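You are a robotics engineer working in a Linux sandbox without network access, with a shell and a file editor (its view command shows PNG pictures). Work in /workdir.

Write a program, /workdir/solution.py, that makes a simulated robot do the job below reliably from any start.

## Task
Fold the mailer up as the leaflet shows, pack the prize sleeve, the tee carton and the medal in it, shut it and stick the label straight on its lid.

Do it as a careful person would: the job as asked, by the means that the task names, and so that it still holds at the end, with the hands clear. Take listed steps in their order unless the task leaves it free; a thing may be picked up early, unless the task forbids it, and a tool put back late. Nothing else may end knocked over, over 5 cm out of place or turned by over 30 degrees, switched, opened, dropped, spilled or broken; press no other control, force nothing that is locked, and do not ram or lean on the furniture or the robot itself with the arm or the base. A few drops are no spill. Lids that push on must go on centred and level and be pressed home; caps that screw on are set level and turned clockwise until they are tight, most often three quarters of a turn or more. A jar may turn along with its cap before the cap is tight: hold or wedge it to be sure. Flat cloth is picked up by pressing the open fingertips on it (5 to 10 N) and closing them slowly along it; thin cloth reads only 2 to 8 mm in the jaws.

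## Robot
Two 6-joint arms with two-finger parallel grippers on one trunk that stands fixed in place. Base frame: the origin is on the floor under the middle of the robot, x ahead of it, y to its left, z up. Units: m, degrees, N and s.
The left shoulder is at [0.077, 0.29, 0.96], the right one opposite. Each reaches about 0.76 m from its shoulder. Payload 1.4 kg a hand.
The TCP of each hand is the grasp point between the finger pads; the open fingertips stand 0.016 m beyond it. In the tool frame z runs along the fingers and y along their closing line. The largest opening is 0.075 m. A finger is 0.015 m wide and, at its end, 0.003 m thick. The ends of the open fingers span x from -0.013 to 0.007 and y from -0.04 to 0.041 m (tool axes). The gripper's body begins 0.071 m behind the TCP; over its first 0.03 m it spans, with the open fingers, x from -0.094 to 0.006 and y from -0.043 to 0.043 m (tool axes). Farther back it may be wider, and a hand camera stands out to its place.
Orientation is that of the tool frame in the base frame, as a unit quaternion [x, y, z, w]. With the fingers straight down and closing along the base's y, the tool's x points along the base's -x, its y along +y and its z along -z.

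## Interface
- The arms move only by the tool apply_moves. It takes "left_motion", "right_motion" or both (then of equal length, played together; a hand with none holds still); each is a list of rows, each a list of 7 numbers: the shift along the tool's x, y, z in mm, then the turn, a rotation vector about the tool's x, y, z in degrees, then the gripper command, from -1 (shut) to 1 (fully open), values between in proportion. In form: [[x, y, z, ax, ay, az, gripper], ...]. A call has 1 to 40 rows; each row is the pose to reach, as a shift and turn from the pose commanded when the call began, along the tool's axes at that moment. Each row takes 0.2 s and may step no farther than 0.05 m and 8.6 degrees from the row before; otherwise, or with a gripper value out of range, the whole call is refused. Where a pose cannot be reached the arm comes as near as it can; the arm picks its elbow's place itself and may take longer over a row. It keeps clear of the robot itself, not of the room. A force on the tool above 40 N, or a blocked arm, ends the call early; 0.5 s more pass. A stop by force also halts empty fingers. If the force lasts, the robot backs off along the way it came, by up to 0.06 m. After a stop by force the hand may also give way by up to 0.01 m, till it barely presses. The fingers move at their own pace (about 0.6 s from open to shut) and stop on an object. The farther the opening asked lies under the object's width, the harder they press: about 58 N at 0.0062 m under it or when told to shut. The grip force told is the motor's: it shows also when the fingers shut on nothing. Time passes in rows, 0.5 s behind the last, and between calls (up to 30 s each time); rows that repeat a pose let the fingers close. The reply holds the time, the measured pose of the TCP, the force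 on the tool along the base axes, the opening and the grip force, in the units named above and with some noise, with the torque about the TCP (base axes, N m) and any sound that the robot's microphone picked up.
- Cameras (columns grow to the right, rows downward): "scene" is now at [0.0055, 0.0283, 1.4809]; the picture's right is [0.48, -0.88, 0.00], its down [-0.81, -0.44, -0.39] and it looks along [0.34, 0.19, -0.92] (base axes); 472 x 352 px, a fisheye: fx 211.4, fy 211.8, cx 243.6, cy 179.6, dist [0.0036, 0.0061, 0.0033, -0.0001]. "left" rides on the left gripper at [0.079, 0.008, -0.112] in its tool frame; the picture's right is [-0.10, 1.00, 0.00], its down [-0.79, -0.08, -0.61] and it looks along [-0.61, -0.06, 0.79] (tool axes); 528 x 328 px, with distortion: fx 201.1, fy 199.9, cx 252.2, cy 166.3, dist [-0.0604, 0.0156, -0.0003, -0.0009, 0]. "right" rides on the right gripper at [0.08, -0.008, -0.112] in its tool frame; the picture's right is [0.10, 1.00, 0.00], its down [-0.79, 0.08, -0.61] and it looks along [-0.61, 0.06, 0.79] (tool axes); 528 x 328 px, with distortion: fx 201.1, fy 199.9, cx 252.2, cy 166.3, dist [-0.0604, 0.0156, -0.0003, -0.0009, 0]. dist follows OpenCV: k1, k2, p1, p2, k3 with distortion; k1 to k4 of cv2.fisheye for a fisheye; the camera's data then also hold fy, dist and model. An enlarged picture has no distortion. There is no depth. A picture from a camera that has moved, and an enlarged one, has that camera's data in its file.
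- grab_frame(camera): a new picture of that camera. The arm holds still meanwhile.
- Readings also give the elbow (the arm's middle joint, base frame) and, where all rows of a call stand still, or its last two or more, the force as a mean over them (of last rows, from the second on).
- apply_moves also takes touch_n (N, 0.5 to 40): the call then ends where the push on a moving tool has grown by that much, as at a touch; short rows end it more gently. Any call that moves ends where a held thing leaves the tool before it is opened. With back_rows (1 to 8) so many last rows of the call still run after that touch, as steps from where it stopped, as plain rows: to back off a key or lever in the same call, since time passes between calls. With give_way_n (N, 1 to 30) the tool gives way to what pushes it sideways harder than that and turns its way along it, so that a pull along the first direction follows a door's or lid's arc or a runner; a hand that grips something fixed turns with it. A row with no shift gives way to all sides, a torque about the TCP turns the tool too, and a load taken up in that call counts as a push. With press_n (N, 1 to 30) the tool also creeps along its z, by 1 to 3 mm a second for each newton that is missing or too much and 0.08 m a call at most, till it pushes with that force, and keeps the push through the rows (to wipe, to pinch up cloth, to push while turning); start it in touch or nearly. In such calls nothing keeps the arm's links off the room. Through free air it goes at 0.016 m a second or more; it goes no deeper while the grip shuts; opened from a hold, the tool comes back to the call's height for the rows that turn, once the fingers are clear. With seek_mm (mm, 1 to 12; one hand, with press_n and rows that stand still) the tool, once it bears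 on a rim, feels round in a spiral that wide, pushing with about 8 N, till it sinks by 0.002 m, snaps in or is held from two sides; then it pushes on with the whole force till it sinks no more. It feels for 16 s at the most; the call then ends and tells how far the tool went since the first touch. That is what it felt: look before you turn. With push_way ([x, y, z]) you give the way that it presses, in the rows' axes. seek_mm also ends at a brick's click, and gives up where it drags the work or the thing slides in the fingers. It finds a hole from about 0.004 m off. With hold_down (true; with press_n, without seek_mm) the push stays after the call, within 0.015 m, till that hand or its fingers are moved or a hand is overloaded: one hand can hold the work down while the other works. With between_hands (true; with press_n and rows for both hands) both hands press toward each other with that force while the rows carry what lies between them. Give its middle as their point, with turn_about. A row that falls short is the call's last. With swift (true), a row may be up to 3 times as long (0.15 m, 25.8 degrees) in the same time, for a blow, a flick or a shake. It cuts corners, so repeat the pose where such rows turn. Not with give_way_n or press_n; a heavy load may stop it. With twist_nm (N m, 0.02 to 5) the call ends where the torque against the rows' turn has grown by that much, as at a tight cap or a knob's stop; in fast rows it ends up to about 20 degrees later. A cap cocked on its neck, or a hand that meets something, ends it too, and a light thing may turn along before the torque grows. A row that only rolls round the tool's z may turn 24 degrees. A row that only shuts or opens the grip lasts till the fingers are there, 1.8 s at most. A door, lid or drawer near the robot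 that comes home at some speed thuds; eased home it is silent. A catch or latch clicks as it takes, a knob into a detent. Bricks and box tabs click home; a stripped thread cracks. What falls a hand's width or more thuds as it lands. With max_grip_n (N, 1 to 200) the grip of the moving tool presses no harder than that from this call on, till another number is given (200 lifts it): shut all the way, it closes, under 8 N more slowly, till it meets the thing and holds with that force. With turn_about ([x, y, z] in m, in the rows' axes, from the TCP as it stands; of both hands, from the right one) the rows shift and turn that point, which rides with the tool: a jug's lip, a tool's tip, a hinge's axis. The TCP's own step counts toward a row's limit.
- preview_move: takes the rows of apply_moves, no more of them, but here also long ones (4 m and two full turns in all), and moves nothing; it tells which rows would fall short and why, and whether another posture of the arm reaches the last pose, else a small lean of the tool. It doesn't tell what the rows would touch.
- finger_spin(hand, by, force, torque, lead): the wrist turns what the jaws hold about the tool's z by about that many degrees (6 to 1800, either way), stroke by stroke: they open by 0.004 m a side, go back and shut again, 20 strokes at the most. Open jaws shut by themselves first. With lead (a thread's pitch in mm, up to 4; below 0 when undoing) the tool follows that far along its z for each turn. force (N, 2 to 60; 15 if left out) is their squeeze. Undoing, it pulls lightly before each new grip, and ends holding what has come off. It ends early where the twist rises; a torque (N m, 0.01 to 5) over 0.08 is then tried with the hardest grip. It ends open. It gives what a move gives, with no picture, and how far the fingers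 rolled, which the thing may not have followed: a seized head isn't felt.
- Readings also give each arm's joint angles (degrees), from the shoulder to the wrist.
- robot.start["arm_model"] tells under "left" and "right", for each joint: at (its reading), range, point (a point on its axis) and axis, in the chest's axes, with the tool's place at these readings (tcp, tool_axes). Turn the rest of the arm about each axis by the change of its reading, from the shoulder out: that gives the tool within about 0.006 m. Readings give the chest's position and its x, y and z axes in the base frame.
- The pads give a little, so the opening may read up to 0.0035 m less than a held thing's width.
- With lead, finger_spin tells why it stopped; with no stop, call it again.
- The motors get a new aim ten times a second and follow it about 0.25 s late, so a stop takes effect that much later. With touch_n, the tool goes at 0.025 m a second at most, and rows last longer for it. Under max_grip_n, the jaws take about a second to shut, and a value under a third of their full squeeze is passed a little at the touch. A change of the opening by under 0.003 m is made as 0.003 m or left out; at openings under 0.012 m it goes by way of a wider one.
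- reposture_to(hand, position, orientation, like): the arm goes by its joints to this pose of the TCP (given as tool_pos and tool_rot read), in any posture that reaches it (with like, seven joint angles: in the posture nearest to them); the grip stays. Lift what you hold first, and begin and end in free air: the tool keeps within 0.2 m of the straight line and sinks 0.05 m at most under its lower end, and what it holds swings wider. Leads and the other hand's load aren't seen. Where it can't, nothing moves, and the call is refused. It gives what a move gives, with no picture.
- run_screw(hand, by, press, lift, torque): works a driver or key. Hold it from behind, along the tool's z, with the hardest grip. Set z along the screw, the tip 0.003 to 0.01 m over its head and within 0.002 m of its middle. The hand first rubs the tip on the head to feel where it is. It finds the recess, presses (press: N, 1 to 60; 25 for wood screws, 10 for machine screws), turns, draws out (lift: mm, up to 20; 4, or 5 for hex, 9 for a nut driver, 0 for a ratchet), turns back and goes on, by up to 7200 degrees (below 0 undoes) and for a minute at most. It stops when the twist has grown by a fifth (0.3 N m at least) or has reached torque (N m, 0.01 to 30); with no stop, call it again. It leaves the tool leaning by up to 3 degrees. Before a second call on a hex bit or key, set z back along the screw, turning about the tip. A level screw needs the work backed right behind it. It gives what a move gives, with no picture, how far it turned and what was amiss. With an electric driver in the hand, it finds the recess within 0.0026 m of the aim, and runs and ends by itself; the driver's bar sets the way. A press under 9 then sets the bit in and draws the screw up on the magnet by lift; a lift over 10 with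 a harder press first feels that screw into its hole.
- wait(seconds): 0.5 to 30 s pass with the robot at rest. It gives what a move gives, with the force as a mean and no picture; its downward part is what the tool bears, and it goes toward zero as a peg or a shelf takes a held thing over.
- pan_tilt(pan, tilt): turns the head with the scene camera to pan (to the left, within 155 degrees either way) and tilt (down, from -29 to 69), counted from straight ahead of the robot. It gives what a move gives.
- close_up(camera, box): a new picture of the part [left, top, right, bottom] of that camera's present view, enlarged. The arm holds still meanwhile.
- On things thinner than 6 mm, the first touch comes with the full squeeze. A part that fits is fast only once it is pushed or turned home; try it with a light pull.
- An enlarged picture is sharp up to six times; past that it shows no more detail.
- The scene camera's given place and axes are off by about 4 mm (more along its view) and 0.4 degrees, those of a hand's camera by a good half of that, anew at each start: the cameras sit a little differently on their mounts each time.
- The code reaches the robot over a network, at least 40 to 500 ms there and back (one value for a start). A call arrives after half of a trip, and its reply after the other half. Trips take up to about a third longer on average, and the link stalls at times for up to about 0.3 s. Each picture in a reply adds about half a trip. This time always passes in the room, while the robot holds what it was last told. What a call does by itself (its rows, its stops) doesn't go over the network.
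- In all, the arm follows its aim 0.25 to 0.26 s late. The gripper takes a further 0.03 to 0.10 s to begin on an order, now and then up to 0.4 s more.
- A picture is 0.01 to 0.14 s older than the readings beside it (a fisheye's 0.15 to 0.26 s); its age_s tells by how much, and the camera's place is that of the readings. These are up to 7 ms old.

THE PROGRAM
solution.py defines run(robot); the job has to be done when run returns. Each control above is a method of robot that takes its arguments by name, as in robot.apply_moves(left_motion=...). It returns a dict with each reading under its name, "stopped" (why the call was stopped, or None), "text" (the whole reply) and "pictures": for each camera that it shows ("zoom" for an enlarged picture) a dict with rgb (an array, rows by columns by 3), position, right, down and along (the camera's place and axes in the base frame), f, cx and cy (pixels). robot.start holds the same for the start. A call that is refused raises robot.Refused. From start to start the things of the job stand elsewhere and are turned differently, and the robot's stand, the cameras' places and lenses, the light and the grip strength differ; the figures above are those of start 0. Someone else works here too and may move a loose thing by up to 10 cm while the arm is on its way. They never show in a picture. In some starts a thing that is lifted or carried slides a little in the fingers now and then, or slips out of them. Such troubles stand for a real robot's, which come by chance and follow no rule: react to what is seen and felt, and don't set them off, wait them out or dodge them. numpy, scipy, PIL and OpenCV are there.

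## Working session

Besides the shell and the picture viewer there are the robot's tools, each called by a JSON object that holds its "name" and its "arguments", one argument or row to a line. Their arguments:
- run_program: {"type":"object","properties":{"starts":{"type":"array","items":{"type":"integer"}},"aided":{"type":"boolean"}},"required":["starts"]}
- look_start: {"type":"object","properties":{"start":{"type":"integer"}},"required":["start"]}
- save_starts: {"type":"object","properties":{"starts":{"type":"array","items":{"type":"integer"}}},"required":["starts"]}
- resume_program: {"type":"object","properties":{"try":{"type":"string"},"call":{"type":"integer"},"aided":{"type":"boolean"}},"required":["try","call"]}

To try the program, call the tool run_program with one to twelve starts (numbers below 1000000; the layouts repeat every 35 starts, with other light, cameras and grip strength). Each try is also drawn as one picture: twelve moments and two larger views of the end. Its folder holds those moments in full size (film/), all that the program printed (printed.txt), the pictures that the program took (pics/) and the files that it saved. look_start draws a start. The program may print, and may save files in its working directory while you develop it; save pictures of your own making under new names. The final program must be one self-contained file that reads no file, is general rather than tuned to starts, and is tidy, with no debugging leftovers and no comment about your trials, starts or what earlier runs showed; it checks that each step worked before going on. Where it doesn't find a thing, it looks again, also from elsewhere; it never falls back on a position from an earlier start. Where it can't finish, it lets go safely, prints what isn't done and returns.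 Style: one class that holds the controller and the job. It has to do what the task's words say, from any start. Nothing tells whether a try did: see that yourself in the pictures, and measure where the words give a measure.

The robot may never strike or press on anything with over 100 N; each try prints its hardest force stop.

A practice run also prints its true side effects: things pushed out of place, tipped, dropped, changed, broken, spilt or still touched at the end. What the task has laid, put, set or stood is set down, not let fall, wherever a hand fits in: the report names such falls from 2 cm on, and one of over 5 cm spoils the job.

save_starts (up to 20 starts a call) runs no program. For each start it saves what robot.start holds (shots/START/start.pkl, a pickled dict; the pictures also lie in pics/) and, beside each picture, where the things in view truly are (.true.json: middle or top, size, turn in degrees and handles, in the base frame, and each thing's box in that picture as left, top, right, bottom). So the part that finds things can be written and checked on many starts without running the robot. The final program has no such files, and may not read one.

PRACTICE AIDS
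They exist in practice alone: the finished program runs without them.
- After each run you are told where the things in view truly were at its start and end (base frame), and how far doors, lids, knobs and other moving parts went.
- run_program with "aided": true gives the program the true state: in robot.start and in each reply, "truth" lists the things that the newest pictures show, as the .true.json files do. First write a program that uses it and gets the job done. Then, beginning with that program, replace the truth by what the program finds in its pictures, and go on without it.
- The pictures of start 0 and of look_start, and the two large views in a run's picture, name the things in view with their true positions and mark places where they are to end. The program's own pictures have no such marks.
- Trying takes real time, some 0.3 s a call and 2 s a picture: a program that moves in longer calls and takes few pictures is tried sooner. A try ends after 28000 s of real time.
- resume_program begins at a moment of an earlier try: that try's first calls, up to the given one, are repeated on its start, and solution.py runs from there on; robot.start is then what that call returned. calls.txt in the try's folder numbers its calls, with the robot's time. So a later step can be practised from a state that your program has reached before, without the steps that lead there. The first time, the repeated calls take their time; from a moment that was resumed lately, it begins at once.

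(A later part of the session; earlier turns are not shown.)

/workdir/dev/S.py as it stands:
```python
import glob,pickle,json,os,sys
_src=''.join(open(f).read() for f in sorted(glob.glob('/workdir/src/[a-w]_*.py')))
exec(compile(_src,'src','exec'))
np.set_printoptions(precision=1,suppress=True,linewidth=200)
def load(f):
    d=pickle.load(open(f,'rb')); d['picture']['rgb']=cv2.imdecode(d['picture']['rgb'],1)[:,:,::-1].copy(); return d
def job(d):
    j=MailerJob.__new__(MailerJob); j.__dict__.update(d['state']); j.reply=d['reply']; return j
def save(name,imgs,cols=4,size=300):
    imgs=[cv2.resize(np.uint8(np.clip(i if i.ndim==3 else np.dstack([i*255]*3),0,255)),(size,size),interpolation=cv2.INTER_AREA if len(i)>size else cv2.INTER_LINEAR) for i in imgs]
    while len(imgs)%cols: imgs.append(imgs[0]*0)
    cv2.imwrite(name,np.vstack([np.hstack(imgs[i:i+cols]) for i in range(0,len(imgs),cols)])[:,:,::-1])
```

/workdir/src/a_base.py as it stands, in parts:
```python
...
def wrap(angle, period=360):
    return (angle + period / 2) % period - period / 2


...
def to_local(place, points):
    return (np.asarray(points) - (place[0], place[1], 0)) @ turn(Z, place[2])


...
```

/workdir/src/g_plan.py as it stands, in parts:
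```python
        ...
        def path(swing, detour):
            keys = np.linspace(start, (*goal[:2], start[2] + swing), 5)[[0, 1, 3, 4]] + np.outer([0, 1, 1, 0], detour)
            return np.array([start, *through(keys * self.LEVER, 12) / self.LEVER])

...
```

{"name": "run_program", "arguments": {
  "starts": [103,90,92,98,71,87,91,70],
  "aided": true
}}

```text
start 103: the program ran to its end; ended at 173 s after 97 calls; force stops 0; side effects: none; picture: runs/098_start103/film.png
truly, at the start (base frame, m): mailer middle [0.386, 0.065, 0.741], turned -110.0 degrees; prize sleeve middle [0.59, 0.218, 0.761], turned -58.0 degrees; mailer inside top [0.39, 0.063, 0.743], turned -110.0 degrees; tee carton middle [0.336, 0.38, 0.749], turned -19.0 degrees; medal middle [0.33, -0.277, 0.749], turned -27.0 degrees; label middle [0.413, -0.256, 0.804], turned -67.0 degrees; mailer left front ear middle [0.349, 0.186, 0.741], turned to -0.0 degrees (shut 90.0, open 0.0); mailer right inner wall middle [0.326, -0.1, 0.741], turned to -0.0 degrees (shut 90.0, open 0.0); mailer right wall top middle [0.337, -0.071, 0.741], turned to -0.0 degrees (shut 90.0, open 0.0); mailer right outer wall middle [0.348, -0.041, 0.741], turned to -0.0 degrees (shut 90.0, open 0.0); mailer left outer wall middle [0.424, 0.17, 0.741], turned to -0.0 degrees (shut 90.0, open 0.0); mailer left wall top middle [0.435, 0.2, 0.741], turned to -0.0 degrees (shut 90.0, open 0.0); mailer front wall middle [0.313, 0.091, 0.741], turned to 0.0 degrees (shut 90.0, open 0.0); mailer left inner wall middle [0.446, 0.229, 0.741], turned to -0.0 degrees (shut 90.0, open 0.0); mailer right front ear middle [0.28, -0.004, 0.741], turned to -0.0 degrees (shut 90.0, open 0.0); mailer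 right back ear middle [0.423, -0.056, 0.741], turned to 0.0 degrees (shut 90.0, open 0.0)
truly, at the end (base frame, m): mailer middle [0.386, 0.065, 0.741], turned -110.0 degrees; prize sleeve middle [0.59, 0.218, 0.761], turned -58.0 degrees; mailer inside top [0.39, 0.063, 0.743], turned -110.0 degrees; tee carton middle [0.336, 0.38, 0.749], turned -19.0 degrees; medal middle [0.33, -0.277, 0.749], turned -27.0 degrees; label middle [0.413, -0.256, 0.804], turned -67.0 degrees; label block middle [0.438, -0.245, 0.772], turned -67.0 degrees; mailer left front ear middle [0.349, 0.186, 0.741], turned to -0.0 degrees (shut 90.0, open 0.0); mailer left inner wall middle [0.446, 0.229, 0.741], turned to -0.0 degrees (shut 90.0, open 0.0); mailer left wall top middle [0.435, 0.2, 0.741], turned to -0.0 degrees (shut 90.0, open 0.0); mailer left outer wall middle [0.424, 0.17, 0.741], turned to -0.0 degrees (shut 90.0, open 0.0); mailer right inner wall middle [0.326, -0.1, 0.741], turned to -0.0 degrees (shut 90.0, open 0.0); mailer front wall middle [0.313, 0.091, 0.741], turned to 0.0 degrees (shut 90.0, open 0.0)
truly, parts that move: mailer left front ear turns from 90 (shut) to 0 (open) degrees: -0 at the start, -0 to -0 on the way, -0 at the end; mailer right inner wall turns from 90 (shut) to 0 (open) degrees: -0 at the start, -0 to -0 on the way, -0 at the end; mailer right wall top turns from 90 (shut) to 0 (open) degrees: -0 at the start, -0 to -0 on the way, -0 at the end; mailer right outer wall turns from 90 (shut) to 0 (open) degrees: -0 at the start, -0 to -0 on the way, -0 at the end; mailer left outer wall turns from 90 (shut) to 0 (open) degrees: -0 at the start, -0 to -0 on the way, -0 at the end; mailer left wall top turns from 90 (shut) to 0 (open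) degrees: -0 at the start, -0 to -0 on the way, -0 at the end; mailer front wall turns from 90 (shut) to 0 (open) degrees: 0 at the start, 0 to 0 on the way, 0 at the end; mailer left inner wall turns from 90 (shut) to 0 (open) degrees: -0 at the start, -0 to -0 on the way, -0 at the end
retry 67 folding the front wall : a move was cut short (stopped in row 7 (right hand): the force on the tool chang
retry 77 folding the front wall : a move was cut short (stopped in row 7 (right hand): the force on the tool chang
retry 87 folding the front wall : a move was cut short (stopped in row 7 (right hand): the force on the tool chang
retry 97 folding the front wall : a move was cut short (stopped in row 7 (right hand): the force on the tool chang
Gave up folding the front wall: a move was cut short (stopped in row 7 (right hand): the force on the tool changed by as much as was asked; the commanded pose now lies on the row's line, as far along as the tool got). Not done: folding the front wall, bending a back ear, folding the back wall, folding the left ears, folding the right ears, folding the left side wall, folding the right side wall, packing the sleeve, packing the tee carton, packing the medal, folding the left wing, folding the right wing, folding the flap, shutting the lid, laying the label on, pressing the label down.

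start 90: the program ran to its end; ended at 1259 s after 521 calls; force stops 0; side effects: none; picture: runs/098_start90/film.png
truly, at the start (base frame, m): mailer middle [0.311, -0.004, 0.741], turned -60.0 degrees; prize sleeve middle [0.481, 0.324, 0.761], turned 125.0 degrees; mailer inside top [0.314, -0.002, 0.743], turned -60.0 degrees; tee carton middle [0.581, 0.18, 0.749], turned -106.0 degrees; medal middle [0.25, -0.21, 0.749], turned 25.0 degrees; label middle [0.379, -0.257, 0.804], turned -89.0 degrees; mailer right front ear middle [0.296, -0.129, 0.741], turned to -0.0 degrees (shut 90.0, open 0.0); mailer right outer wall middle [0.367, -0.1, 0.741], turned to -0.0 degrees (shut 90.0, open 0.0); mailer right wall top middle [0.384, -0.128, 0.741], turned to -0.0 degrees (shut 90.0, open 0.0); mailer front wall middle [0.244, -0.043, 0.741], turned to 0.0 degrees (shut 90.0, open 0.0); mailer right inner wall middle [0.399, -0.154, 0.741], turned to -0.0 degrees (shut 90.0, open 0.0); mailer right back ear middle [0.427, -0.052, 0.741], turned to 0.0 degrees (shut 90.0, open 0.0); mailer left back ear middle [0.325, 0.122, 0.741], turned to 0.0 degrees (shut 90.0, open 0.0); label block middle [0.407, -0.257, 0.772], turned -89.0 degrees; mailer left outer wall middle [0.254, 0.093, 0.741], turned to -0.0 degrees (shut 90.0, open 0.0); mailer left wall top middle [0.238, 0.12, 0.741], turned to -0.0 degrees (shut 90.0, open 0.0)
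truly, at the end (base frame, m): mailer middle [0.408, 0.044, 0.741], turned -82.0 degrees; label middle [0.419, 0.029, 0.798], turned -82.0 degrees; label block middle [0.406, -0.257, 0.772], turned -89.0 degrees; mailer left wall top middle [0.397, 0.124, 0.798], turned to 94.7 degrees (shut 90.0, open 0.0); mailer left front ear middle [0.369, 0.12, 0.769], turned to 89.4 degrees (shut 90.0, open 0.0); mailer left outer wall middle [0.396, 0.127, 0.77], turned to 89.5 degrees (shut 90.0, open 0.0); mailer left inner wall middle [0.397, 0.12, 0.77], turned to 84.5 degrees (shut 90.0, open 0.0); mailer left lid wing middle [0.399, 0.116, 0.776], turned to 88.9 degrees (shut 90.0, open 0.0)
truly, parts that move: mailer right front ear turns from 90 (shut) to 0 (open) degrees: -0 at the start, -23.7 to 144.4 on the way, 89.4 at the end; mailer right outer wall turns from 90 (shut) to 0 (open) degrees: -0 at the start, -5.4 to 90.4 on the way, 89.5 at the end; mailer right wall top turns from 90 (shut) to 0 (open) degrees: -0 at the start, -0.4 to 98.2 on the way, 94.7 at the end; mailer front wall turns from 90 (shut) to 0 (open) degrees: 0 at the start, 0 to 146.6 on the way, 89.1 at the end; mailer right inner wall turns from 90 (shut) to 0 (open) degrees: -0 at the start, -0 to 110.5 on the way, 84.5 at the end; mailer right back ear turns from 90 (shut) to 0 (open) degrees: 0 at the start, -1.3 to 137.2 on the way, 89.4 at the end; mailer left back ear turns from 90 (shut) to 0 (open) degrees: 0 at the start, -2.7 to 138.9 on the way, 89.4 at the end; mailer left outer wall turns from 90 (shut) to 0 (open) degrees: -0 at the start, -1.4 to 90.4 on the way, 89.5 at the end
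The mailer is folded, packed, shut and labelled.

start 92: the program ran to its end; ended at 1258 s after 513 calls; force stops 0; side effects: none; picture: runs/098_start92/film.png
truly, at the start (base frame, m): mailer middle [0.381, 0.127, 0.741], turned -83.0 degrees; prize sleeve middle [0.515, 0.434, 0.761], turned 109.0 degrees; mailer inside top [0.385, 0.128, 0.743], turned -83.0 degrees; tee carton middle [0.417, 0.442, 0.749], turned -29.0 degrees; medal middle [0.487, -0.104, 0.749], turned 171.0 degrees; label middle [0.601, -0.04, 0.804], turned -97.0 degrees; mailer left front ear middle [0.293, 0.218, 0.741], turned to -0.0 degrees (shut 90.0, open 0.0); mailer left wall top middle [0.363, 0.27, 0.741], turned to -0.0 degrees (shut 90.0, open 0.0); mailer left outer wall middle [0.367, 0.238, 0.741], turned to -0.0 degrees (shut 90.0, open 0.0); mailer left inner wall middle [0.36, 0.301, 0.741], turned to -0.0 degrees (shut 90.0, open 0.0); mailer front wall middle [0.305, 0.118, 0.741], turned to 0.0 degrees (shut 90.0, open 0.0); mailer left back ear middle [0.444, 0.237, 0.741], turned to 0.0 degrees (shut 90.0, open 0.0); mailer back wall middle [0.458, 0.137, 0.741], turned to -0.0 degrees (shut 90.0, open 0.0); mailer left lid wing middle [0.522, 0.238, 0.741], turned to 0.0 degrees (shut 90.0, open 0.0); mailer right front ear middle [0.318, 0.017, 0.741], turned to -0.0 degrees (shut 90.0, open 0.0); mailer lid middle [0.534, 0.146, 0.741], turned to -0.0 degrees (shut 90.0, open 0.0)
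truly, at the end (base frame, m): mailer middle [0.46, 0.025, 0.741], turned -78.0 degrees; prize sleeve middle [0.451, 0.061, 0.764], turned 14.0 degrees; medal middle [0.469, -0.001, 0.77], turned -169.0 degrees; label middle [0.601, -0.04, 0.804], turned -97.0 degrees; mailer left wall top middle [0.444, 0.103, 0.798], turned to 94.7 degrees (shut 90.0, open 0.0); mailer left lid wing middle [0.442, 0.095, 0.809], turned to 88.0 degrees (shut 90.0, open 0.0); mailer left front ear middle [0.417, 0.098, 0.768], turned to 89.4 degrees (shut 90.0, open 0.0)
truly, parts that move: mailer left front ear turns from 90 (shut) to 0 (open) degrees: -0 at the start, -24.1 to 144.1 on the way, 89.4 at the end; mailer left wall top turns from 90 (shut) to 0 (open) degrees: -0 at the start, -0 to 100.9 on the way, 94.7 at the end; mailer left outer wall turns from 90 (shut) to 0 (open) degrees: -0 at the start, -1 to 90.4 on the way, 89.5 at the end; mailer left inner wall turns from 90 (shut) to 0 (open) degrees: -0 at the start, -0.1 to 109.5 on the way, 84.6 at the end; mailer front wall turns from 90 (shut) to 0 (open) degrees: 0 at the start, 0 to 146.8 on the way, 90.9 at the end; mailer left back ear turns from 90 (shut) to 0 (open) degrees: 0 at the start, -1.9 to 138.2 on the way, 89.4 at the end; mailer back wall turns from 90 (shut) to 0 (open) degrees: -0 at the start, -0 to 137.4 on the way, 91.2 at the end; mailer left lid wing turns from 90 (shut) to 0 (open) degrees: 0 at the start, -13.9 to 144.4 on the way, 88 at the end
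retry 465 shutting the lid : the lid stands ajar
retry 481 shutting the lid : the lid stands ajar
retry 497 shutting the lid : the lid stands ajar
retry 513 shutting the lid : the lid stands ajar
Gave up shutting the lid: the lid stands ajar. Not done: shutting the lid, laying the label on, pressing the label down.

start 98: the program ran to its end; ended at 1343 s after 548 calls; force stops 1, the hardest at 40 N; side effects: none; picture: runs/098_start98/film.png
truly, at the start (base frame, m): mailer middle [0.448, 0.033, 0.741], turned -75.0 degrees; prize sleeve middle [0.767, 0.338, 0.761], turned 171.0 degrees; mailer inside top [0.452, 0.034, 0.743], turned -75.0 degrees; tee carton middle [0.507, 0.377, 0.749], turned -82.0 degrees; medal middle [0.521, -0.267, 0.749], turned 23.0 degrees; label middle [0.566, -0.137, 0.804], turned -104.0 degrees; mailer right front ear middle [0.401, -0.084, 0.741], turned to -0.0 degrees (shut 90.0, open 0.0); mailer front wall middle [0.374, 0.013, 0.741], turned to 0.0 degrees (shut 90.0, open 0.0); mailer left front ear middle [0.349, 0.111, 0.741], turned to -0.0 degrees (shut 90.0, open 0.0); mailer right outer wall middle [0.477, -0.075, 0.741], turned to -0.0 degrees (shut 90.0, open 0.0); mailer left wall top middle [0.411, 0.172, 0.741], turned to -0.0 degrees (shut 90.0, open 0.0); mailer left inner wall middle [0.404, 0.202, 0.741], turned to -0.0 degrees (shut 90.0, open 0.0); mailer left outer wall middle [0.42, 0.141, 0.741], turned to -0.0 degrees (shut 90.0, open 0.0); mailer right wall top middle [0.485, -0.106, 0.741], turned to -0.0 degrees (shut 90.0, open 0.0); mailer right inner wall middle [0.493, -0.136, 0.741], turned to -0.0 degrees (shut 90.0, open 0.0); mailer left back ear middle [0.496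, 0.15, 0.741], turned to 0.0 degrees (shut 90.0, open 0.0)
truly, at the end (base frame, m): mailer middle [0.416, -0.024, 0.741], turned -82.0 degrees; label middle [0.423, -0.038, 0.799], turned -81.0 degrees; mailer right front ear middle [0.4, -0.107, 0.769], turned to 89.4 degrees (shut 90.0, open 0.0); mailer right wall top middle [0.428, -0.103, 0.798], turned to 94.7 degrees (shut 90.0, open 0.0); mailer right outer wall middle [0.428, -0.106, 0.77], turned to 89.5 degrees (shut 90.0, open 0.0)
truly, parts that move: mailer right front ear turns from 90 (shut) to 0 (open) degrees: -0 at the start, -24.3 to 145.7 on the way, 89.4 at the end; mailer front wall turns from 90 (shut) to 0 (open) degrees: 0 at the start, 0 to 146.8 on the way, 89.2 at the end; mailer left front ear turns from 90 (shut) to 0 (open) degrees: -0 at the start, -24.3 to 144.2 on the way, 89.4 at the end; mailer right outer wall turns from 90 (shut) to 0 (open) degrees: -0 at the start, -1.7 to 90.4 on the way, 89.5 at the end; mailer left wall top turns from 90 (shut) to 0 (open) degrees: -0 at the start, -0 to 101 on the way, 94.7 at the end; mailer left inner wall turns from 90 (shut) to 0 (open) degrees: -0 at the start, -0 to 109.9 on the way, 84.5 at the end; mailer left outer wall turns from 90 (shut) to 0 (open) degrees: -0 at the start, -3 to 90.4 on the way, 89.5 at the end; mailer right wall top turns from 90 (shut) to 0 (open) degrees: -0 at the start, -0.2 to 98.2 on the way, 94.7 at the end
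retry 299 folding the left side wall : a move was cut short (stopped in row 7 (left hand): the force on the tool passed
retry 305 folding the left side wall : the mailer was moved
The mailer is folded, packed, shut and labelled.

start 71: the program ran to its end; ended at 1176 s after 518 calls; force stops 0; side effects: none; picture: runs/098_start71/film.png
truly, at the start (base frame, m): mailer middle [0.472, -0.141, 0.741], turned -121.0 degrees; prize sleeve middle [0.574, 0.139, 0.761], turned -54.0 degrees; mailer inside top [0.475, -0.144, 0.743], turned -121.0 degrees; tee carton middle [0.494, 0.311, 0.749], turned 155.0 degrees; medal middle [0.396, -0.404, 0.749], turned -145.0 degrees; label middle [0.596, -0.368, 0.804], turned -115.0 degrees; mailer right wall top middle [0.397, -0.264, 0.741], turned to -0.0 degrees (shut 90.0, open 0.0); mailer right inner wall middle [0.381, -0.291, 0.741], turned to -0.0 degrees (shut 90.0, open 0.0); mailer right outer wall middle [0.414, -0.237, 0.741], turned to -0.0 degrees (shut 90.0, open 0.0); mailer right front ear middle [0.354, -0.188, 0.741], turned to -0.0 degrees (shut 90.0, open 0.0); mailer right back ear middle [0.484, -0.267, 0.741], turned to 0.0 degrees (shut 90.0, open 0.0); mailer front wall middle [0.406, -0.101, 0.741], turned to 0.0 degrees (shut 90.0, open 0.0); mailer back wall middle [0.538, -0.182, 0.741], turned to -0.0 degrees (shut 90.0, open 0.0); mailer right lid wing middle [0.555, -0.301, 0.741], turned to 0.0 degrees (shut 90.0, open 0.0); mailer lid middle [0.603, -0.222, 0.741], turned to -0.0 degrees (shut 90.0, open 0.0); label block middle [0.622, -0.38, 0.772], turned -115.0 degrees
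truly, at the end (base frame, m): mailer middle [0.431, -0.001, 0.741], turned -88.0 degrees; label middle [0.437, -0.019, 0.798], turned -88.0 degrees; mailer left wall top middle [0.428, 0.079, 0.798], turned to 94.7 degrees (shut 90.0, open 0.0)
truly, parts that move: mailer right wall top turns from 90 (shut) to 0 (open) degrees: -0 at the start, -0.7 to 100.2 on the way, 94.7 at the end; mailer right inner wall turns from 90 (shut) to 0 (open) degrees: -0 at the start, -0 to 109.8 on the way, 84.5 at the end; mailer right outer wall turns from 90 (shut) to 0 (open) degrees: -0 at the start, -1.7 to 90.4 on the way, 89.5 at the end; mailer right front ear turns from 90 (shut) to 0 (open) degrees: -0 at the start, -21.9 to 144.6 on the way, 89.4 at the end; mailer right back ear turns from 90 (shut) to 0 (open) degrees: 0 at the start, -1.4 to 137.5 on the way, 89.4 at the end; mailer front wall turns from 90 (shut) to 0 (open) degrees: 0 at the start, 0 to 146 on the way, 89.1 at the end; mailer back wall turns from 90 (shut) to 0 (open) degrees: -0 at the start, -0.2 to 136.9 on the way, 91.3 at the end; mailer right lid wing turns from 90 (shut) to 0 (open) degrees: 0 at the start, -0.4 to 145.1 on the way, 88.9 at the end
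The mailer is folded, packed, shut and labelled.

start 87: the program ran to its end; ended at 1154 s after 487 calls; force stops 1, the hardest at 40 N; side effects: none; picture: runs/098_start87/film.png
truly, at the start (base frame, m): mailer middle [0.467, 0.063, 0.741], turned 16.0 degrees; prize sleeve middle [0.584, 0.356, 0.761], turned 58.0 degrees; mailer inside top [0.466, 0.067, 0.743], turned 16.0 degrees; tee carton middle [0.414, 0.441, 0.749], turned -123.0 degrees; medal middle [0.408, -0.268, 0.749], turned 116.0 degrees; label middle [0.508, -0.14, 0.804], turned -90.0 degrees; mailer left lid wing middle [0.335, 0.184, 0.741], turned to 0.0 degrees (shut 90.0, open 0.0); mailer left back ear middle [0.349, 0.107, 0.741], turned to 0.0 degrees (shut 90.0, open 0.0); mailer left inner wall middle [0.299, 0.014, 0.741], turned to -0.0 degrees (shut 90.0, open 0.0); mailer left wall top middle [0.329, 0.022, 0.741], turned to -0.0 degrees (shut 90.0, open 0.0); mailer lid middle [0.424, 0.21, 0.741], turned to -0.0 degrees (shut 90.0, open 0.0); mailer left outer wall middle [0.36, 0.031, 0.741], turned to -0.0 degrees (shut 90.0, open 0.0); mailer back wall middle [0.445, 0.137, 0.741], turned to -0.0 degrees (shut 90.0, open 0.0); mailer tuck flap middle [0.404, 0.279, 0.741], turned to -0.0 degrees (shut 90.0, open 0.0); mailer left front ear middle [0.391, -0.039, 0.741], turned to -0.0 degrees (shut 90.0, open 0.0); mailer right lid wing middle [0.513, 0.236, 0.741], turned to 0.0 degrees (shut 90.0, open 0.0)
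truly, at the end (base frame, m): mailer middle [0.393, -0.1, 0.741], turned -89.0 degrees; prize sleeve middle [0.595, 0.503, 0.761], turned 31.0 degrees; mailer inside top [0.397, -0.099, 0.743], turned -89.0 degrees; tee carton middle [0.474, 0.541, 0.749], turned -150.0 degrees; medal middle [0.502, -0.304, 0.749], turned 151.0 degrees; mailer right wall top middle [0.396, -0.218, 0.79], turned to 35.8 degrees (shut 90.0, open 0.0); mailer right inner wall middle [0.395, -0.191, 0.8], turned to 78.7 degrees (shut 90.0, open 0.0); mailer right lid wing middle [0.446, -0.191, 0.846], turned to 0.2 degrees (shut 90.0, open 0.0); mailer right front ear middle [0.366, -0.182, 0.769], turned to 85.0 degrees (shut 90.0, open 0.0); mailer right outer wall middle [0.395, -0.201, 0.764], turned to 51.9 degrees (shut 90.0, open 0.0); mailer tuck flap middle [0.446, -0.099, 0.918], turned to 0.1 degrees (shut 90.0, open 0.0); mailer front wall middle [0.344, -0.1, 0.77], turned to 88.6 degrees (shut 90.0, open 0.0); mailer lid middle [0.444, -0.099, 0.846], turned to -1.3 degrees (shut 90.0, open 0.0)
truly, parts that move: mailer left lid wing turns from 90 (shut) to 0 (open) degrees: 0 at the start, -12.7 to 0.6 on the way, 0.5 at the end; mailer left back ear turns from 90 (shut) to 0 (open) degrees: 0 at the start, -1.8 to 138.7 on the way, 89.4 at the end; mailer left inner wall turns from 90 (shut) to 0 (open) degrees: -0 at the start, -0 to 109.4 on the way, 96.1 at the end; mailer left wall top turns from 90 (shut) to 0 (open) degrees: -0 at the start, -0 to 102.3 on the way, 83.1 at the end; mailer lid turns from 90 (shut) to 0 (open) degrees: -0 at the start, -12.8 to 0.5 on the way, -1.3 at the end; mailer left outer wall turns from 90 (shut) to 0 (open) degrees: -0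 at the start, -3.8 to 90.4 on the way, 89.5 at the end; mailer back wall turns from 90 (shut) to 0 (open) degrees: -0 at the start, -0 to 137.4 on the way, 89.7 at the end; mailer tuck flap turns from 90 (shut) to 0 (open) degrees: -0 at the start, -0 to 0.1 on the way, 0.1 at the end
retry 313 folding the left side wall : a move was cut short (stopped in row 6 (left hand): the force on the tool passed
retry 388 folding the right side wall : the right hand holds 11.5 mm instead of 9 mm
retry 420 folding the right side wall : the right outer and right inner fold did not stay
retry 454 folding the right side wall : the right outer and right inner fold did not stay
retry 487 folding the right side wall : the right outer and right inner fold did not stay
Gave up folding the right side wall: the right outer and right inner fold did not stay. Not done: folding the right side wall, packing the sleeve, packing the tee carton, packing the medal, folding the left wing, folding the right wing, folding the flap, shutting the lid, laying the label on, pressing the label down.

start 91: the program ran to its end; ended at 1261 s after 542 calls; force stops 0; side effects: none; picture: runs/098_start91/film.png
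truly, at the start (base frame, m): mailer middle [0.458, -0.062, 0.741], turned -129.0 degrees; prize sleeve middle [0.539, 0.241, 0.761], turned -96.0 degrees; mailer inside top [0.461, -0.065, 0.743], turned -129.0 degrees; tee carton middle [0.639, 0.233, 0.749], turned 119.0 degrees; medal middle [0.442, -0.421, 0.749], turned 148.0 degrees; label middle [0.638, -0.351, 0.804], turned -92.0 degrees; mailer right inner wall middle [0.348, -0.198, 0.741], turned to -0.0 degrees (shut 90.0, open 0.0); mailer right wall top middle [0.368, -0.174, 0.741], turned to -0.0 degrees (shut 90.0, open 0.0); mailer right outer wall middle [0.388, -0.149, 0.741], turned to -0.0 degrees (shut 90.0, open 0.0); mailer right front ear middle [0.335, -0.093, 0.741], turned to -0.0 degrees (shut 90.0, open 0.0); mailer right back ear middle [0.454, -0.189, 0.741], turned to 0.0 degrees (shut 90.0, open 0.0); mailer right lid wing middle [0.519, -0.23, 0.741], turned to 0.0 degrees (shut 90.0, open 0.0); mailer front wall middle [0.398, -0.014, 0.741], turned to 0.0 degrees (shut 90.0, open 0.0); mailer back wall middle [0.518, -0.111, 0.741], turned to -0.0 degrees (shut 90.0, open 0.0); mailer lid middle [0.577, -0.158, 0.741], turned to -0.0 degrees (shut 90.0, open 0.0); mailer tuck flap middle [0.634, -0.203, 0.741], turned to -0.0 degrees (shut 90.0, open 0.0)
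truly, at the end (base frame, m): mailer middle [0.475, 0.07, 0.741], turned -78.0 degrees; prize sleeve middle [0.466, 0.104, 0.764], turned 12.0 degrees; medal middle [0.481, 0.041, 0.77], turned -171.0 degrees; label middle [0.638, -0.351, 0.804], turned -92.0 degrees; mailer left wall top middle [0.459, 0.148, 0.798], turned to 94.7 degrees (shut 90.0, open 0.0); mailer left lid wing middle [0.457, 0.14, 0.809], turned to 88.0 degrees (shut 90.0, open 0.0); mailer left front ear middle [0.432, 0.143, 0.768], turned to 89.4 degrees (shut 90.0, open 0.0); mailer left outer wall middle [0.458, 0.151, 0.77], turned to 89.5 degrees (shut 90.0, open 0.0); mailer left inner wall middle [0.459, 0.144, 0.77], turned to 84.5 degrees (shut 90.0, open 0.0)
truly, parts that move: mailer right inner wall turns from 90 (shut) to 0 (open) degrees: -0 at the start, -0 to 111 on the way, 84.6 at the end; mailer right wall top turns from 90 (shut) to 0 (open) degrees: -0 at the start, -0.2 to 98.5 on the way, 94.7 at the end; mailer right outer wall turns from 90 (shut) to 0 (open) degrees: -0 at the start, -0.1 to 90.4 on the way, 89.5 at the end; mailer right front ear turns from 90 (shut) to 0 (open) degrees: -0 at the start, -27 to 144.7 on the way, 89.4 at the end; mailer right back ear turns from 90 (shut) to 0 (open) degrees: 0 at the start, -1.4 to 137.6 on the way, 89.4 at the end; mailer right lid wing turns from 90 (shut) to 0 (open) degrees: 0 at the start, -0.3 to 144.4 on the way, 88 at the end; mailer front wall turns from 90 (shut) to 0 (open) degrees: 0 at the start, 0 to 147.7 on the way, 90.9 at the end; mailer back wall turns from 90 (shut) to 0 (open) degrees: -0 at the start, -0 to 137.4 on the way, 91.3 at the end
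retry 494 shutting the lid : the lid stands ajar
retry 510 shutting the lid : the lid stands ajar
retry 526 shutting the lid : the lid stands ajar
retry 542 shutting the lid : the lid stands ajar
Gave up shutting the lid: the lid stands ajar. Not done: shutting the lid, laying the label on, pressing the label down.

start 70: the program ran to its end; ended at 1444 s after 551 calls; force stops 0; side effects: none; picture: runs/098_start70/film.png
truly, at the start (base frame, m): mailer middle [0.488, -0.029, 0.741], turned 128.0 degrees; prize sleeve middle [0.713, 0.239, 0.761], turned 170.0 degrees; mailer inside top [0.485, -0.032, 0.743], turned 128.0 degrees; tee carton middle [0.38, 0.276, 0.749], turned 98.0 degrees; medal middle [0.486, -0.264, 0.749], turned 179.0 degrees; label middle [0.644, -0.265, 0.804], turned -62.0 degrees; mailer right inner wall middle [0.38, 0.108, 0.741], turned to -0.0 degrees (shut 90.0, open 0.0); mailer right wall top middle [0.399, 0.083, 0.741], turned to -0.0 degrees (shut 90.0, open 0.0); mailer right outer wall middle [0.419, 0.058, 0.741], turned to -0.0 degrees (shut 90.0, open 0.0); mailer right front ear middle [0.485, 0.097, 0.741], turned to -0.0 degrees (shut 90.0, open 0.0); mailer right back ear middle [0.366, 0.003, 0.741], turned to 0.0 degrees (shut 90.0, open 0.0); mailer right lid wing middle [0.31, -0.052, 0.741], turned to 0.0 degrees (shut 90.0, open 0.0); mailer front wall middle [0.549, 0.019, 0.741], turned to 0.0 degrees (shut 90.0, open 0.0); mailer back wall middle [0.427, -0.078, 0.741], turned to -0.0 degrees (shut 90.0, open 0.0); mailer lid middle [0.368, -0.125, 0.741], turned to -0.0 degrees (shut 90.0, open 0.0); mailer tuck flap middle [0.311, -0.169, 0.741], turned to -0.0 degrees (shut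 90.0, open 0.0)
truly, at the end (base frame, m): mailer middle [0.387, 0.01, 0.741], turned -91.0 degrees; label middle [0.392, -0.007, 0.798], turned -90.0 degrees; mailer left wall top middle [0.388, 0.091, 0.798], turned to 94.7 degrees (shut 90.0, open 0.0); mailer left front ear middle [0.36, 0.091, 0.769], turned to 89.4 degrees (shut 90.0, open 0.0); mailer left outer wall middle [0.389, 0.094, 0.77], turned to 89.5 degrees (shut 90.0, open 0.0); mailer right wall top middle [0.385, -0.07, 0.798], turned to 94.7 degrees (shut 90.0, open 0.0)
truly, parts that move: mailer right inner wall turns from 90 (shut) to 0 (open) degrees: -0 at the start, -0 to 108.5 on the way, 84.5 at the end; mailer right wall top turns from 90 (shut) to 0 (open) degrees: -0 at the start, -0.2 to 100.3 on the way, 94.7 at the end; mailer right outer wall turns from 90 (shut) to 0 (open) degrees: -0 at the start, -0.1 to 90.4 on the way, 89.5 at the end; mailer right front ear turns from 90 (shut) to 0 (open) degrees: -0 at the start, -24 to 144.7 on the way, 89.4 at the end; mailer right back ear turns from 90 (shut) to 0 (open) degrees: 0 at the start, -1.2 to 138 on the way, 89.4 at the end; mailer right lid wing turns from 90 (shut) to 0 (open) degrees: 0 at the start, -1.5 to 144.1 on the way, 88.9 at the end; mailer front wall turns from 90 (shut) to 0 (open) degrees: 0 at the start, 0 to 146.7 on the way, 89.1 at the end; mailer back wall turns from 90 (shut) to 0 (open) degrees: -0 at the start, -0 to 138 on the way, 91.3 at the end
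The mailer is folded, packed, shut and labelled.
```

```bash
cd /workdir; dev/ev 098 8; W=150 dev/lg 098_start103 55 67; awk '$1>=58&&$1<=66' runs/098_start103/moves.txt | sed 's/.*shift>//' | cut -c1-150; grep "errors" runs/098_start103/log.txt
```

```text
== 098_start103 0 clicks
64 ! front>hold_down>stage>clear_way>shift>pick>move stopped in row 7 (right hand): the force on the tool changed by as much as was asked
67 FAILED folding the front wall : a move was cut short (stopped in row 7 (right hand): the force on the tool changed by as much as was asked
74 ! front>hold_down>stage>clear_way>shift>pick>move stopped in row 7 (right hand): the force on the tool changed by as much as was asked
77 FAILED folding the front wall : a move was cut short (stopped in row 7 (right hand): the force on the tool changed by as much as was asked
84 ! front>hold_down>stage>clear_way>shift>pick>move stopped in row 7 (right hand): the force on the tool changed by as much as was asked
87 FAILED folding the front wall : a move was cut short (stopped in row 7 (right hand): the force on the tool changed by as much as was asked
94 ! front>hold_down>stage>clear_way>shift>pick>move stopped in row 7 (right hand): the force on the tool changed by as much as was asked
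97 FAILED folding the front wall : a move was cut short (stopped in row 7 (right hand): the force on the tool changed by as much as was asked
== 098_start70 2 clicks
== 098_start71 2 clicks
== 098_start87 1 clicks
308 ! side>roll_side>move stopped in row 6 (left hand): the force on the tool passed its limit at 40 N
313 FAILED folding the left side wall : a move was cut short (stopped in row 6 (left hand): the force on the tool passed its limit at 40 N
388 FAILED folding the right side wall : the right hand holds 11.5 mm instead of 9 mm
420 FAILED folding the right side wall : the right outer and right inner fold did not stay
454 FAILED folding the right side wall : the right outer and right inner fold did not stay
487 FAILED folding the right side wall : the right outer and right inner fold did not stay
== 098_start90 2 clicks
== 098_start91 2 clicks
494 FAILED shutting the lid : the lid stands ajar
510 FAILED shutting the lid : the lid stands ajar
526 FAILED shutting the lid : the lid stands ajar
542 FAILED shutting the lid : the lid stands ajar
== 098_start92 2 clicks
465 FAILED shutting the lid : the lid stands ajar
481 FAILED shutting the lid : the lid stands ajar
497 FAILED shutting the lid : the lid stands ajar
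513 FAILED shutting the lid : the lid stands ajar
== 098_start98 2 clicks
294 ! side>roll_side>move stopped in row 7 (left hand): the force on the tool passed its limit at 40 N
299 FAILED folding the left side wall : a move was cut short (stopped in row 7 (left hand): the force on the tool passed its limit at 40 N
305 FAILED folding the left side wall : the mailer was moved
57 watch [ 384.2 64.7 -109.8] m0.82 err [-1.8 -0.3 0.2] 
57 errors right [ 0. 0.7 -0.1 -0.2 -1.3 4.7 0.3 0.8 5.5 9.3 1.3 -5.7 2.7 -0.1 -0.9 3.4 -1. -4.1 -0.3 0. 0.1]
57 == STEP 3 folding the front wall
58 SHIFT medal [ 329.3 -275.6 -116.3]
59 measure medal scene [ 329.3 -275.6 -116.2] err [-0.7 1.4 0.8]
62 measure medal right None 
64 ! front>hold_down>shift>pick>move stopped in row 7 (right hand): the force on the tool changed by as much as was asked; the commanded pose now lies
67 watch [ 384.2 64.7 -109.8] m0.82 err [-1.8 -0.3 0.2] 
67 FAILED folding the front wall : a move was cut short (stopped in row 7 (right hand): the force on the tool changed by as much as was asked; the com
67 == STEP 3 folding the front wall
pick>travel r tip [383.   57.1  60.9] lag [-1.4  0.   0.4] w 75.0 F [-0. -1.  1.]
pick>move r tip [339.4  62.6  12.3] lag [-1.1 -0.2  4.5] w 75.0 F [0. 1. 2.]
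65 let_go>release>draw_off r tip [365.5  60.4  78.7] lag [ 1.3  0.3 -0.8] w 75.0 F [ 1. -2. -1.]
66 let_go>release>park>travel r tip [537.3  26.3 218.1] lag [ 2.   0.1 -1.9] w 75.0 F [ 0. -0.  0.]
[37 68s] errors left [-0.8 -0.9  1.1  0.7 -2.2 -2.8  1.   0.5  7.1 14.1  4.8 -1.7 -1.2  0.  -1.1 -1.9 -1.8  2.2  0.2 -0.2  0.1]
[57 103s] errors right [ 0.   0.7 -0.1 -0.2 -1.3  4.7  0.3  0.8  5.5  9.3  1.3 -5.7  2.7 -0.1 -0.9  3.4 -1.  -4.1 -0.3  0.   0.1]
```

```bash
cd /workdir && for s in 92 91 71; do a=$(grep -m1 "STEP 16" runs/098_start$s/log.txt | sed -E 's/\[([0-9]+).*/\1/'); echo == $s; W=260 dev/lg 098_start$s $a $((a+22)) | sed -E 's/Lo=.*Rbe=[0-9]+//' | grep -v measure;  awk -v a=$a '$1>=a&&$1<=a+18' runs/098_start$s/moves.txt | grep shut_lid | sed 's/close>shut_lid>//' | cut -c1-120; done
```

```text
== 92
441 watch [411.7 9.7 -88.1] m0.85 err [-3.3 1.7 -0.1] F=90 B=91 T=37  Lw=87 Rw=85
441 == STEP 16 shutting the lid
460 watch [399.9 8.9 -93.8] m0.91 err [-3.1 1.9 0.2] F=91 B=91 L=79 T=90  Lw=87 Rw=88
442 approach>travel r tip [ 81.7  44.1 222.9] lag [-2.4  0.8 -4. ] w 56.3 F [-1. -0.  0.]
444 move r tip [ 13.   53.3 187.5] lag [-3.1 -0.5 -4.4] w 56.3 F [-1. -0. -0.]
445 move r tip [ 13.1 -23.9  79.9] lag [-0.2 -0.5 14.9] w 27.5 F [ 0. -0.  6.]
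446 move r tip [ 10.4 -22.   74.3] lag [-0.6  2.   7.5] w 31.4 F [-2. -3. 10.]
447 move r tip [ 10.7 -33.3  85.2] lag [ 5.5  0.1 -1. ] w 63.7 F [1. 0. 3.]
448 move r tip [  8.2 -35.7  88.2] lag [ 3.3  2.4 -0.2] w 63.4 F [1. 0. 1.]
449 move r tip [  4.7 -26.2  80.5] lag [12.   5.9  8. ] w 63.7 F [ 1. -0.  5.]
450 move r tip [ 11.8 -38.   87. ] lag [ 1.2 -1.1 -4.2] w 63.4 F [-0. -0. -1.]
451 move r tip [  6.8 -28.8  78. ] lag [9.6 3.9 5.5] w 63.7 F [ 1. -1.  4.]
452 move r tip [ 12.1 -39.3  88.9] lag [-0.1 -1.5 -5.3] w 63.4 F [-1.  0. -2.]
453 move r tip [  7.2 -28.5  79.8] lag [9.9 3.5 7.3] w 63.7 F [ 0. -0.  5.]
454 move r tip [ 10.7 -39.3  93.3] lag [-0.1 -0.1 -3.9] w 63.4 F [ 1. -0.  0.]
455 move r tip [ 10.4 -41.4  71.2] lag [-2.2  0.  -1.1] w 63.4 F [-1. -0.  3.]
456 move r tip [ 13.5 -43.2  65.1] lag [ 1.5 -0.8  1.9] w 63.4 F [-1. -1. 13.]
457 wait r tip [ 13.5 -43.2  64.9] lag [ 1.5 -0.8  1.7] w 63.4 F [-1.  0. 14.]
458 release>draw_off r tip [ 24.3 -46.9 147. ] lag [-2.7  1.  -1.6] w 63.4 F [-0.  0. -2.]
459 release>park>travel r tip [ 453.8 -204.   217.2] lag [-2.1 -0.7 -2.8] w 74.9 F [-1.  0. -1.]
== 91
472 watch [411.4 30.5 -84.1] m0.82 err [-0.6 0.5 -0.1] F=90 B=89 T=57  Lw=87 Rw=86
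472 == STEP 16 shutting the lid
490 watch [398.3 29.7 -91.8] m0.93 err [-0.7 0.7 0.2] F=91 B=91 L=79 T=90  Lw=87 Rw=88
494 watch [398.6 29.5 -91.8] m0.88 err [-0.4 0.5 0.2] F=91 B=92 L=50 T=90  Lw=89 Rw=89
494 FAILED shutting the lid : the lid stands ajar
494 == STEP 16 shutting the lid
473 approach>travel r tip [ 83.   36.9 223.2] lag [ 0.5 -0.3  4.9] w 55.6 F [-3. -1. -1.]
475 move r tip [ 12.   45.8 187.1] lag [-0.6  0.6  3.8] w 55.6 F [1. 0. 1.]
476 move r tip [ 11.6 -21.8  73.9] lag [-0.5  0.9  7.4] w 30.5 F [-2. -2.  9.]
477 move r tip [ 14.3 -33.5  84.1] lag [ 5.4 -1.8 -1.6] w 64.5 F [-0. -0.  2.]
478 move r tip [ 11.8 -34.   87.7] lag [ 4.7  0.4 -0.1] w 64.5 F [2. 0. 0.]
479 move r tip [  9.3 -26.6  81. ] lag [11.4  3.5  9. ] w 64.5 F [ 0. -0.  3.]
480 move r tip [ 12.4 -38.5  92.5] lag [ 0.5 -0.6  1.7] w 63.7 F [0. 0. 1.]
481 move r tip [ 11.9 -35.2  79.2] lag [3.5 0.2 7.3] w 63.7 F [-0. -1.  4.]
482 move r tip [ 13.4 -40.   94. ] lag [-0.8 -1.7  0.2] w 63.7 F [ 0.  0. -0.]
483 move r tip [ 12.4 -35.6  78.7] lag [ 3.2 -0.4  6.8] w 63.7 F [-1. -0.  5.]
484 move r tip [ 13.2 -40.6  93.4] lag [-1.4 -1.6 -3.4] w 63.7 F [ 1.  0. -0.]
485 move r tip [ 12.3 -36.6  78.2] lag [ 2.3 -0.4  6.3] w 63.7 F [-1. -0.  5.]
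486 move r tip [ 15.6 -41.6  63.9] lag [ 3.  -2.5  0.9] w 63.5 F [-1. -1. 11.]
487 wait r tip [ 15.6 -41.6  63.8] lag [ 3.  -2.5  0.8] w 63.7 F [ 0.  1. 11.]
488 release>draw_off r tip [ 25.6 -46.1 149.8] lag [-2.1 -0.3  1.3] w 63.5 F [-0.  0. -1.]
489 release>park>travel r tip [ 459.  -234.6  222.4] lag [ 0.6 -0.4  2.4] w 74.8 F [ 2. -0.  0.]
== 71
470 watch [426.7 7.9 -87.4] m0.82 err [-5.3 3.9 0.6] F=89 B=90 T=38  Lw=87 Rw=86
470 == STEP 16 shutting the lid
483 watch [427.5 8.5 -88.2] m0.96 err [-5.5 4.5 0.8] F=89 B=91 L=90 T=90  Lw=87 Rw=86
487 watch [427.6 8.3 -88.2] m0.96 err [-5.4 4.3 0.8] F=89 B=92 L=90 T=90  Lw=87 Rw=86
487 == STEP 17 laying the label on
488 watch [427.6 8.4 -88.2] m0.96 err [-5.4 4.4 0.8] F=89 B=92 L=91 T=90  Lw=87 Rw=86
471 approach>travel r tip [ 79.9  44.1 232.4] lag [0.4 2.8 6.1] w 56.3 F [-3. -2. -2.]
473 move r tip [ 11.   52.5 196.4] lag [-1.   1.5  5. ] w 56.3 F [4. 2. 1.]
474 move r tip [ 11.6  -1.5 123.4] lag [25.8  2.1 59.7] w 23.0 F [-1. -1.  3.]
475 move l tip [ 450.3 -180.6  219.7] lag [ 0.5 -0.5 -0.3] w 75.0 F [-0.  1.  1.] r tip [  9.2 -20.   73.7] lag [1.2 3.4
476 move r tip [ 15.4 -39.   75.9] lag [-1.5 -5.8 -9.5] w 64.3 F [-0. -1.  1.]
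477 move r tip [ 13.6 -39.   79.8] lag [-1.6 -4.1 -7.7] w 64.2 F [ 0. -0. -1.]
478 move r tip [ 14.8 -42.2  67.7] lag [-4.6 -5.4 -3.7] w 64.2 F [-0. -0.  3.]
479 move r tip [ 17.8 -45.9  58.5] lag [-2.9 -4.9 -4.3] w 64.2 F [-1. -1. 11.]
480 wait r tip [ 17.8 -45.9  58.5] lag [-2.9 -4.9 -4.3] w 64.2 F [-1. -0. 12.]
481 release>draw_off r tip [ 25.2 -41.8 144.5] lag [ 0.4  0.4 -3.8] w 64.2 F [-0.  0. -1.]
482 release>park>travel r tip [ 448.  -224.4  221.3] lag [-1.8  0.3  1.3] w 74.9 F [ 1. -0.  0.]
```

```bash
cd /workdir && ls runs/098_start92/p_04[4-8]*.pkl | xargs -n1 basename | tr '\n' ' '; ls runs/098_start91/p_04[7-9]*.pkl | xargs -n1 basename | tr '\n' ' '; BARE=1 python3 dev/show.py runs/098_start92/p_0441.pkl runs/098_start92/p_0460.pkl runs/098_start92/p_0462.pkl runs/098_start91/p_0492.pkl; cat > /tmp/a8.py <<'EOF'
import sys; sys.path.insert(0,'/workdir/dev')
from S import *
for r in sorted(glob.glob('/workdir/runs/09[78]_*')):
  o={}
  for f in sorted(glob.glob(f'{r}/p_*.pkl')):
    d=pickle.load(open(f,'rb')); T=d['truth']
    if d['state'].get('index',0)in(14,15) and 'mailer' in T:
        b=np.r_[np.array(T['mailer']['centre'][:2])*1000,T['mailer']['yaw']]
        for n in ('prize sleeve','medal','tee carton'):
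            if n in T: o[n[:3]]=np.r_[to_local(b,np.array(T[n]['centre'])*1000)[:2],wrap(T[n]['yaw']-b[2],90)].round()
  n=sum('shut_lid>move' in l for l in open(r+'/moves.txt'))
  print(r[-11:],o,n)
EOF
python3 /tmp/a8.py
```

```text
p_0441.pkl p_0443.pkl p_0460.pkl p_0463.pkl p_0465.pkl p_0467.pkl p_0477.pkl p_0479.pkl p_0481.pkl p_0483.pkl p_0472.pkl p_0474.pkl p_0490.pkl p_0492.pkl p_0494.pkl p_0496.pkl 097_start73 {'pri': array([-32.,   2.,   0.]), 'med': array([27.,  4.,  0.]), 'tee': array([29.,  9., -1.])} 7
097_start80 {'pri': array([-38.,   3.,  -2.]), 'med': array([24.,  4.,  0.]), 'tee': array([20.,  4.,  0.])} 9
097_start89 {'pri': array([-34.,   4.,   0.]), 'med': array([25.,  2.,  0.]), 'tee': array([28.,  4.,  0.])} 7
097_start95 {'pri': array([-36.,   2.,  -1.]), 'med': array([23.,  5., -1.]), 'tee': array([24.,  3., -1.])} 7
98_start103 {} 0
098_start70 {'pri': array([-34.,   4.,   0.]), 'med': array([26.,  3.,  0.]), 'tee': array([26.,  6.,  0.])} 9
098_start71 {'pri': array([-36.,   0.,   0.]), 'med': array([23.,  5.,  0.]), 'tee': array([22., -1., -1.])} 7
098_start87 {} 0
098_start90 {'pri': array([-33.,   2.,   1.]), 'med': array([25., -0.,  0.]), 'tee': array([26.,  5.,  0.])} 11
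098_start91 {'pri': array([-33.,  -1.,   0.]), 'med': array([28.,  6.,  0.]), 'tee': array([27., -4., -1.])} 30
098_start92 {'pri': array([-36.,  -2.,   2.]), 'med': array([26.,  6., -1.]), 'tee': array([23.,  3., -1.])} 31
098_start98 {'pri': array([-37.,  -0.,  -1.]), 'med': array([24.,  3.,  1.]), 'tee': array([22.,  1., -1.])} 7Traceback (most recent call last):
  File "/workdir/dev/show.py", line 15, in <module>
    if __name__=='__main__': sheet([draw(f) for f in sys.argv[1:]])
                                    ~~~~^^^
  File "/workdir/dev/show.py", line 5, in draw
    d=load(f); j=job(d); cam=j.camera(d['source'],d['picture']); im=d['picture']['rgb']; s=scale or 640/max(im.shape); im=cv2.resize(im,None,fx=s,fy=s,interpolation=cv2.INTER_CUBIC)
  File "/workdir/dev/S.py", line 6, in load
    d=pickle.load(open(f,'rb')); d['picture']['rgb']=cv2.imdecode(d['picture']['rgb'],1)[:,:,::-1].copy(); return d
                  ~~~~^^^^^^^^
FileNotFoundError: [Errno 2] No such file or directory: 'runs/098_start92/p_0462.pkl'
```

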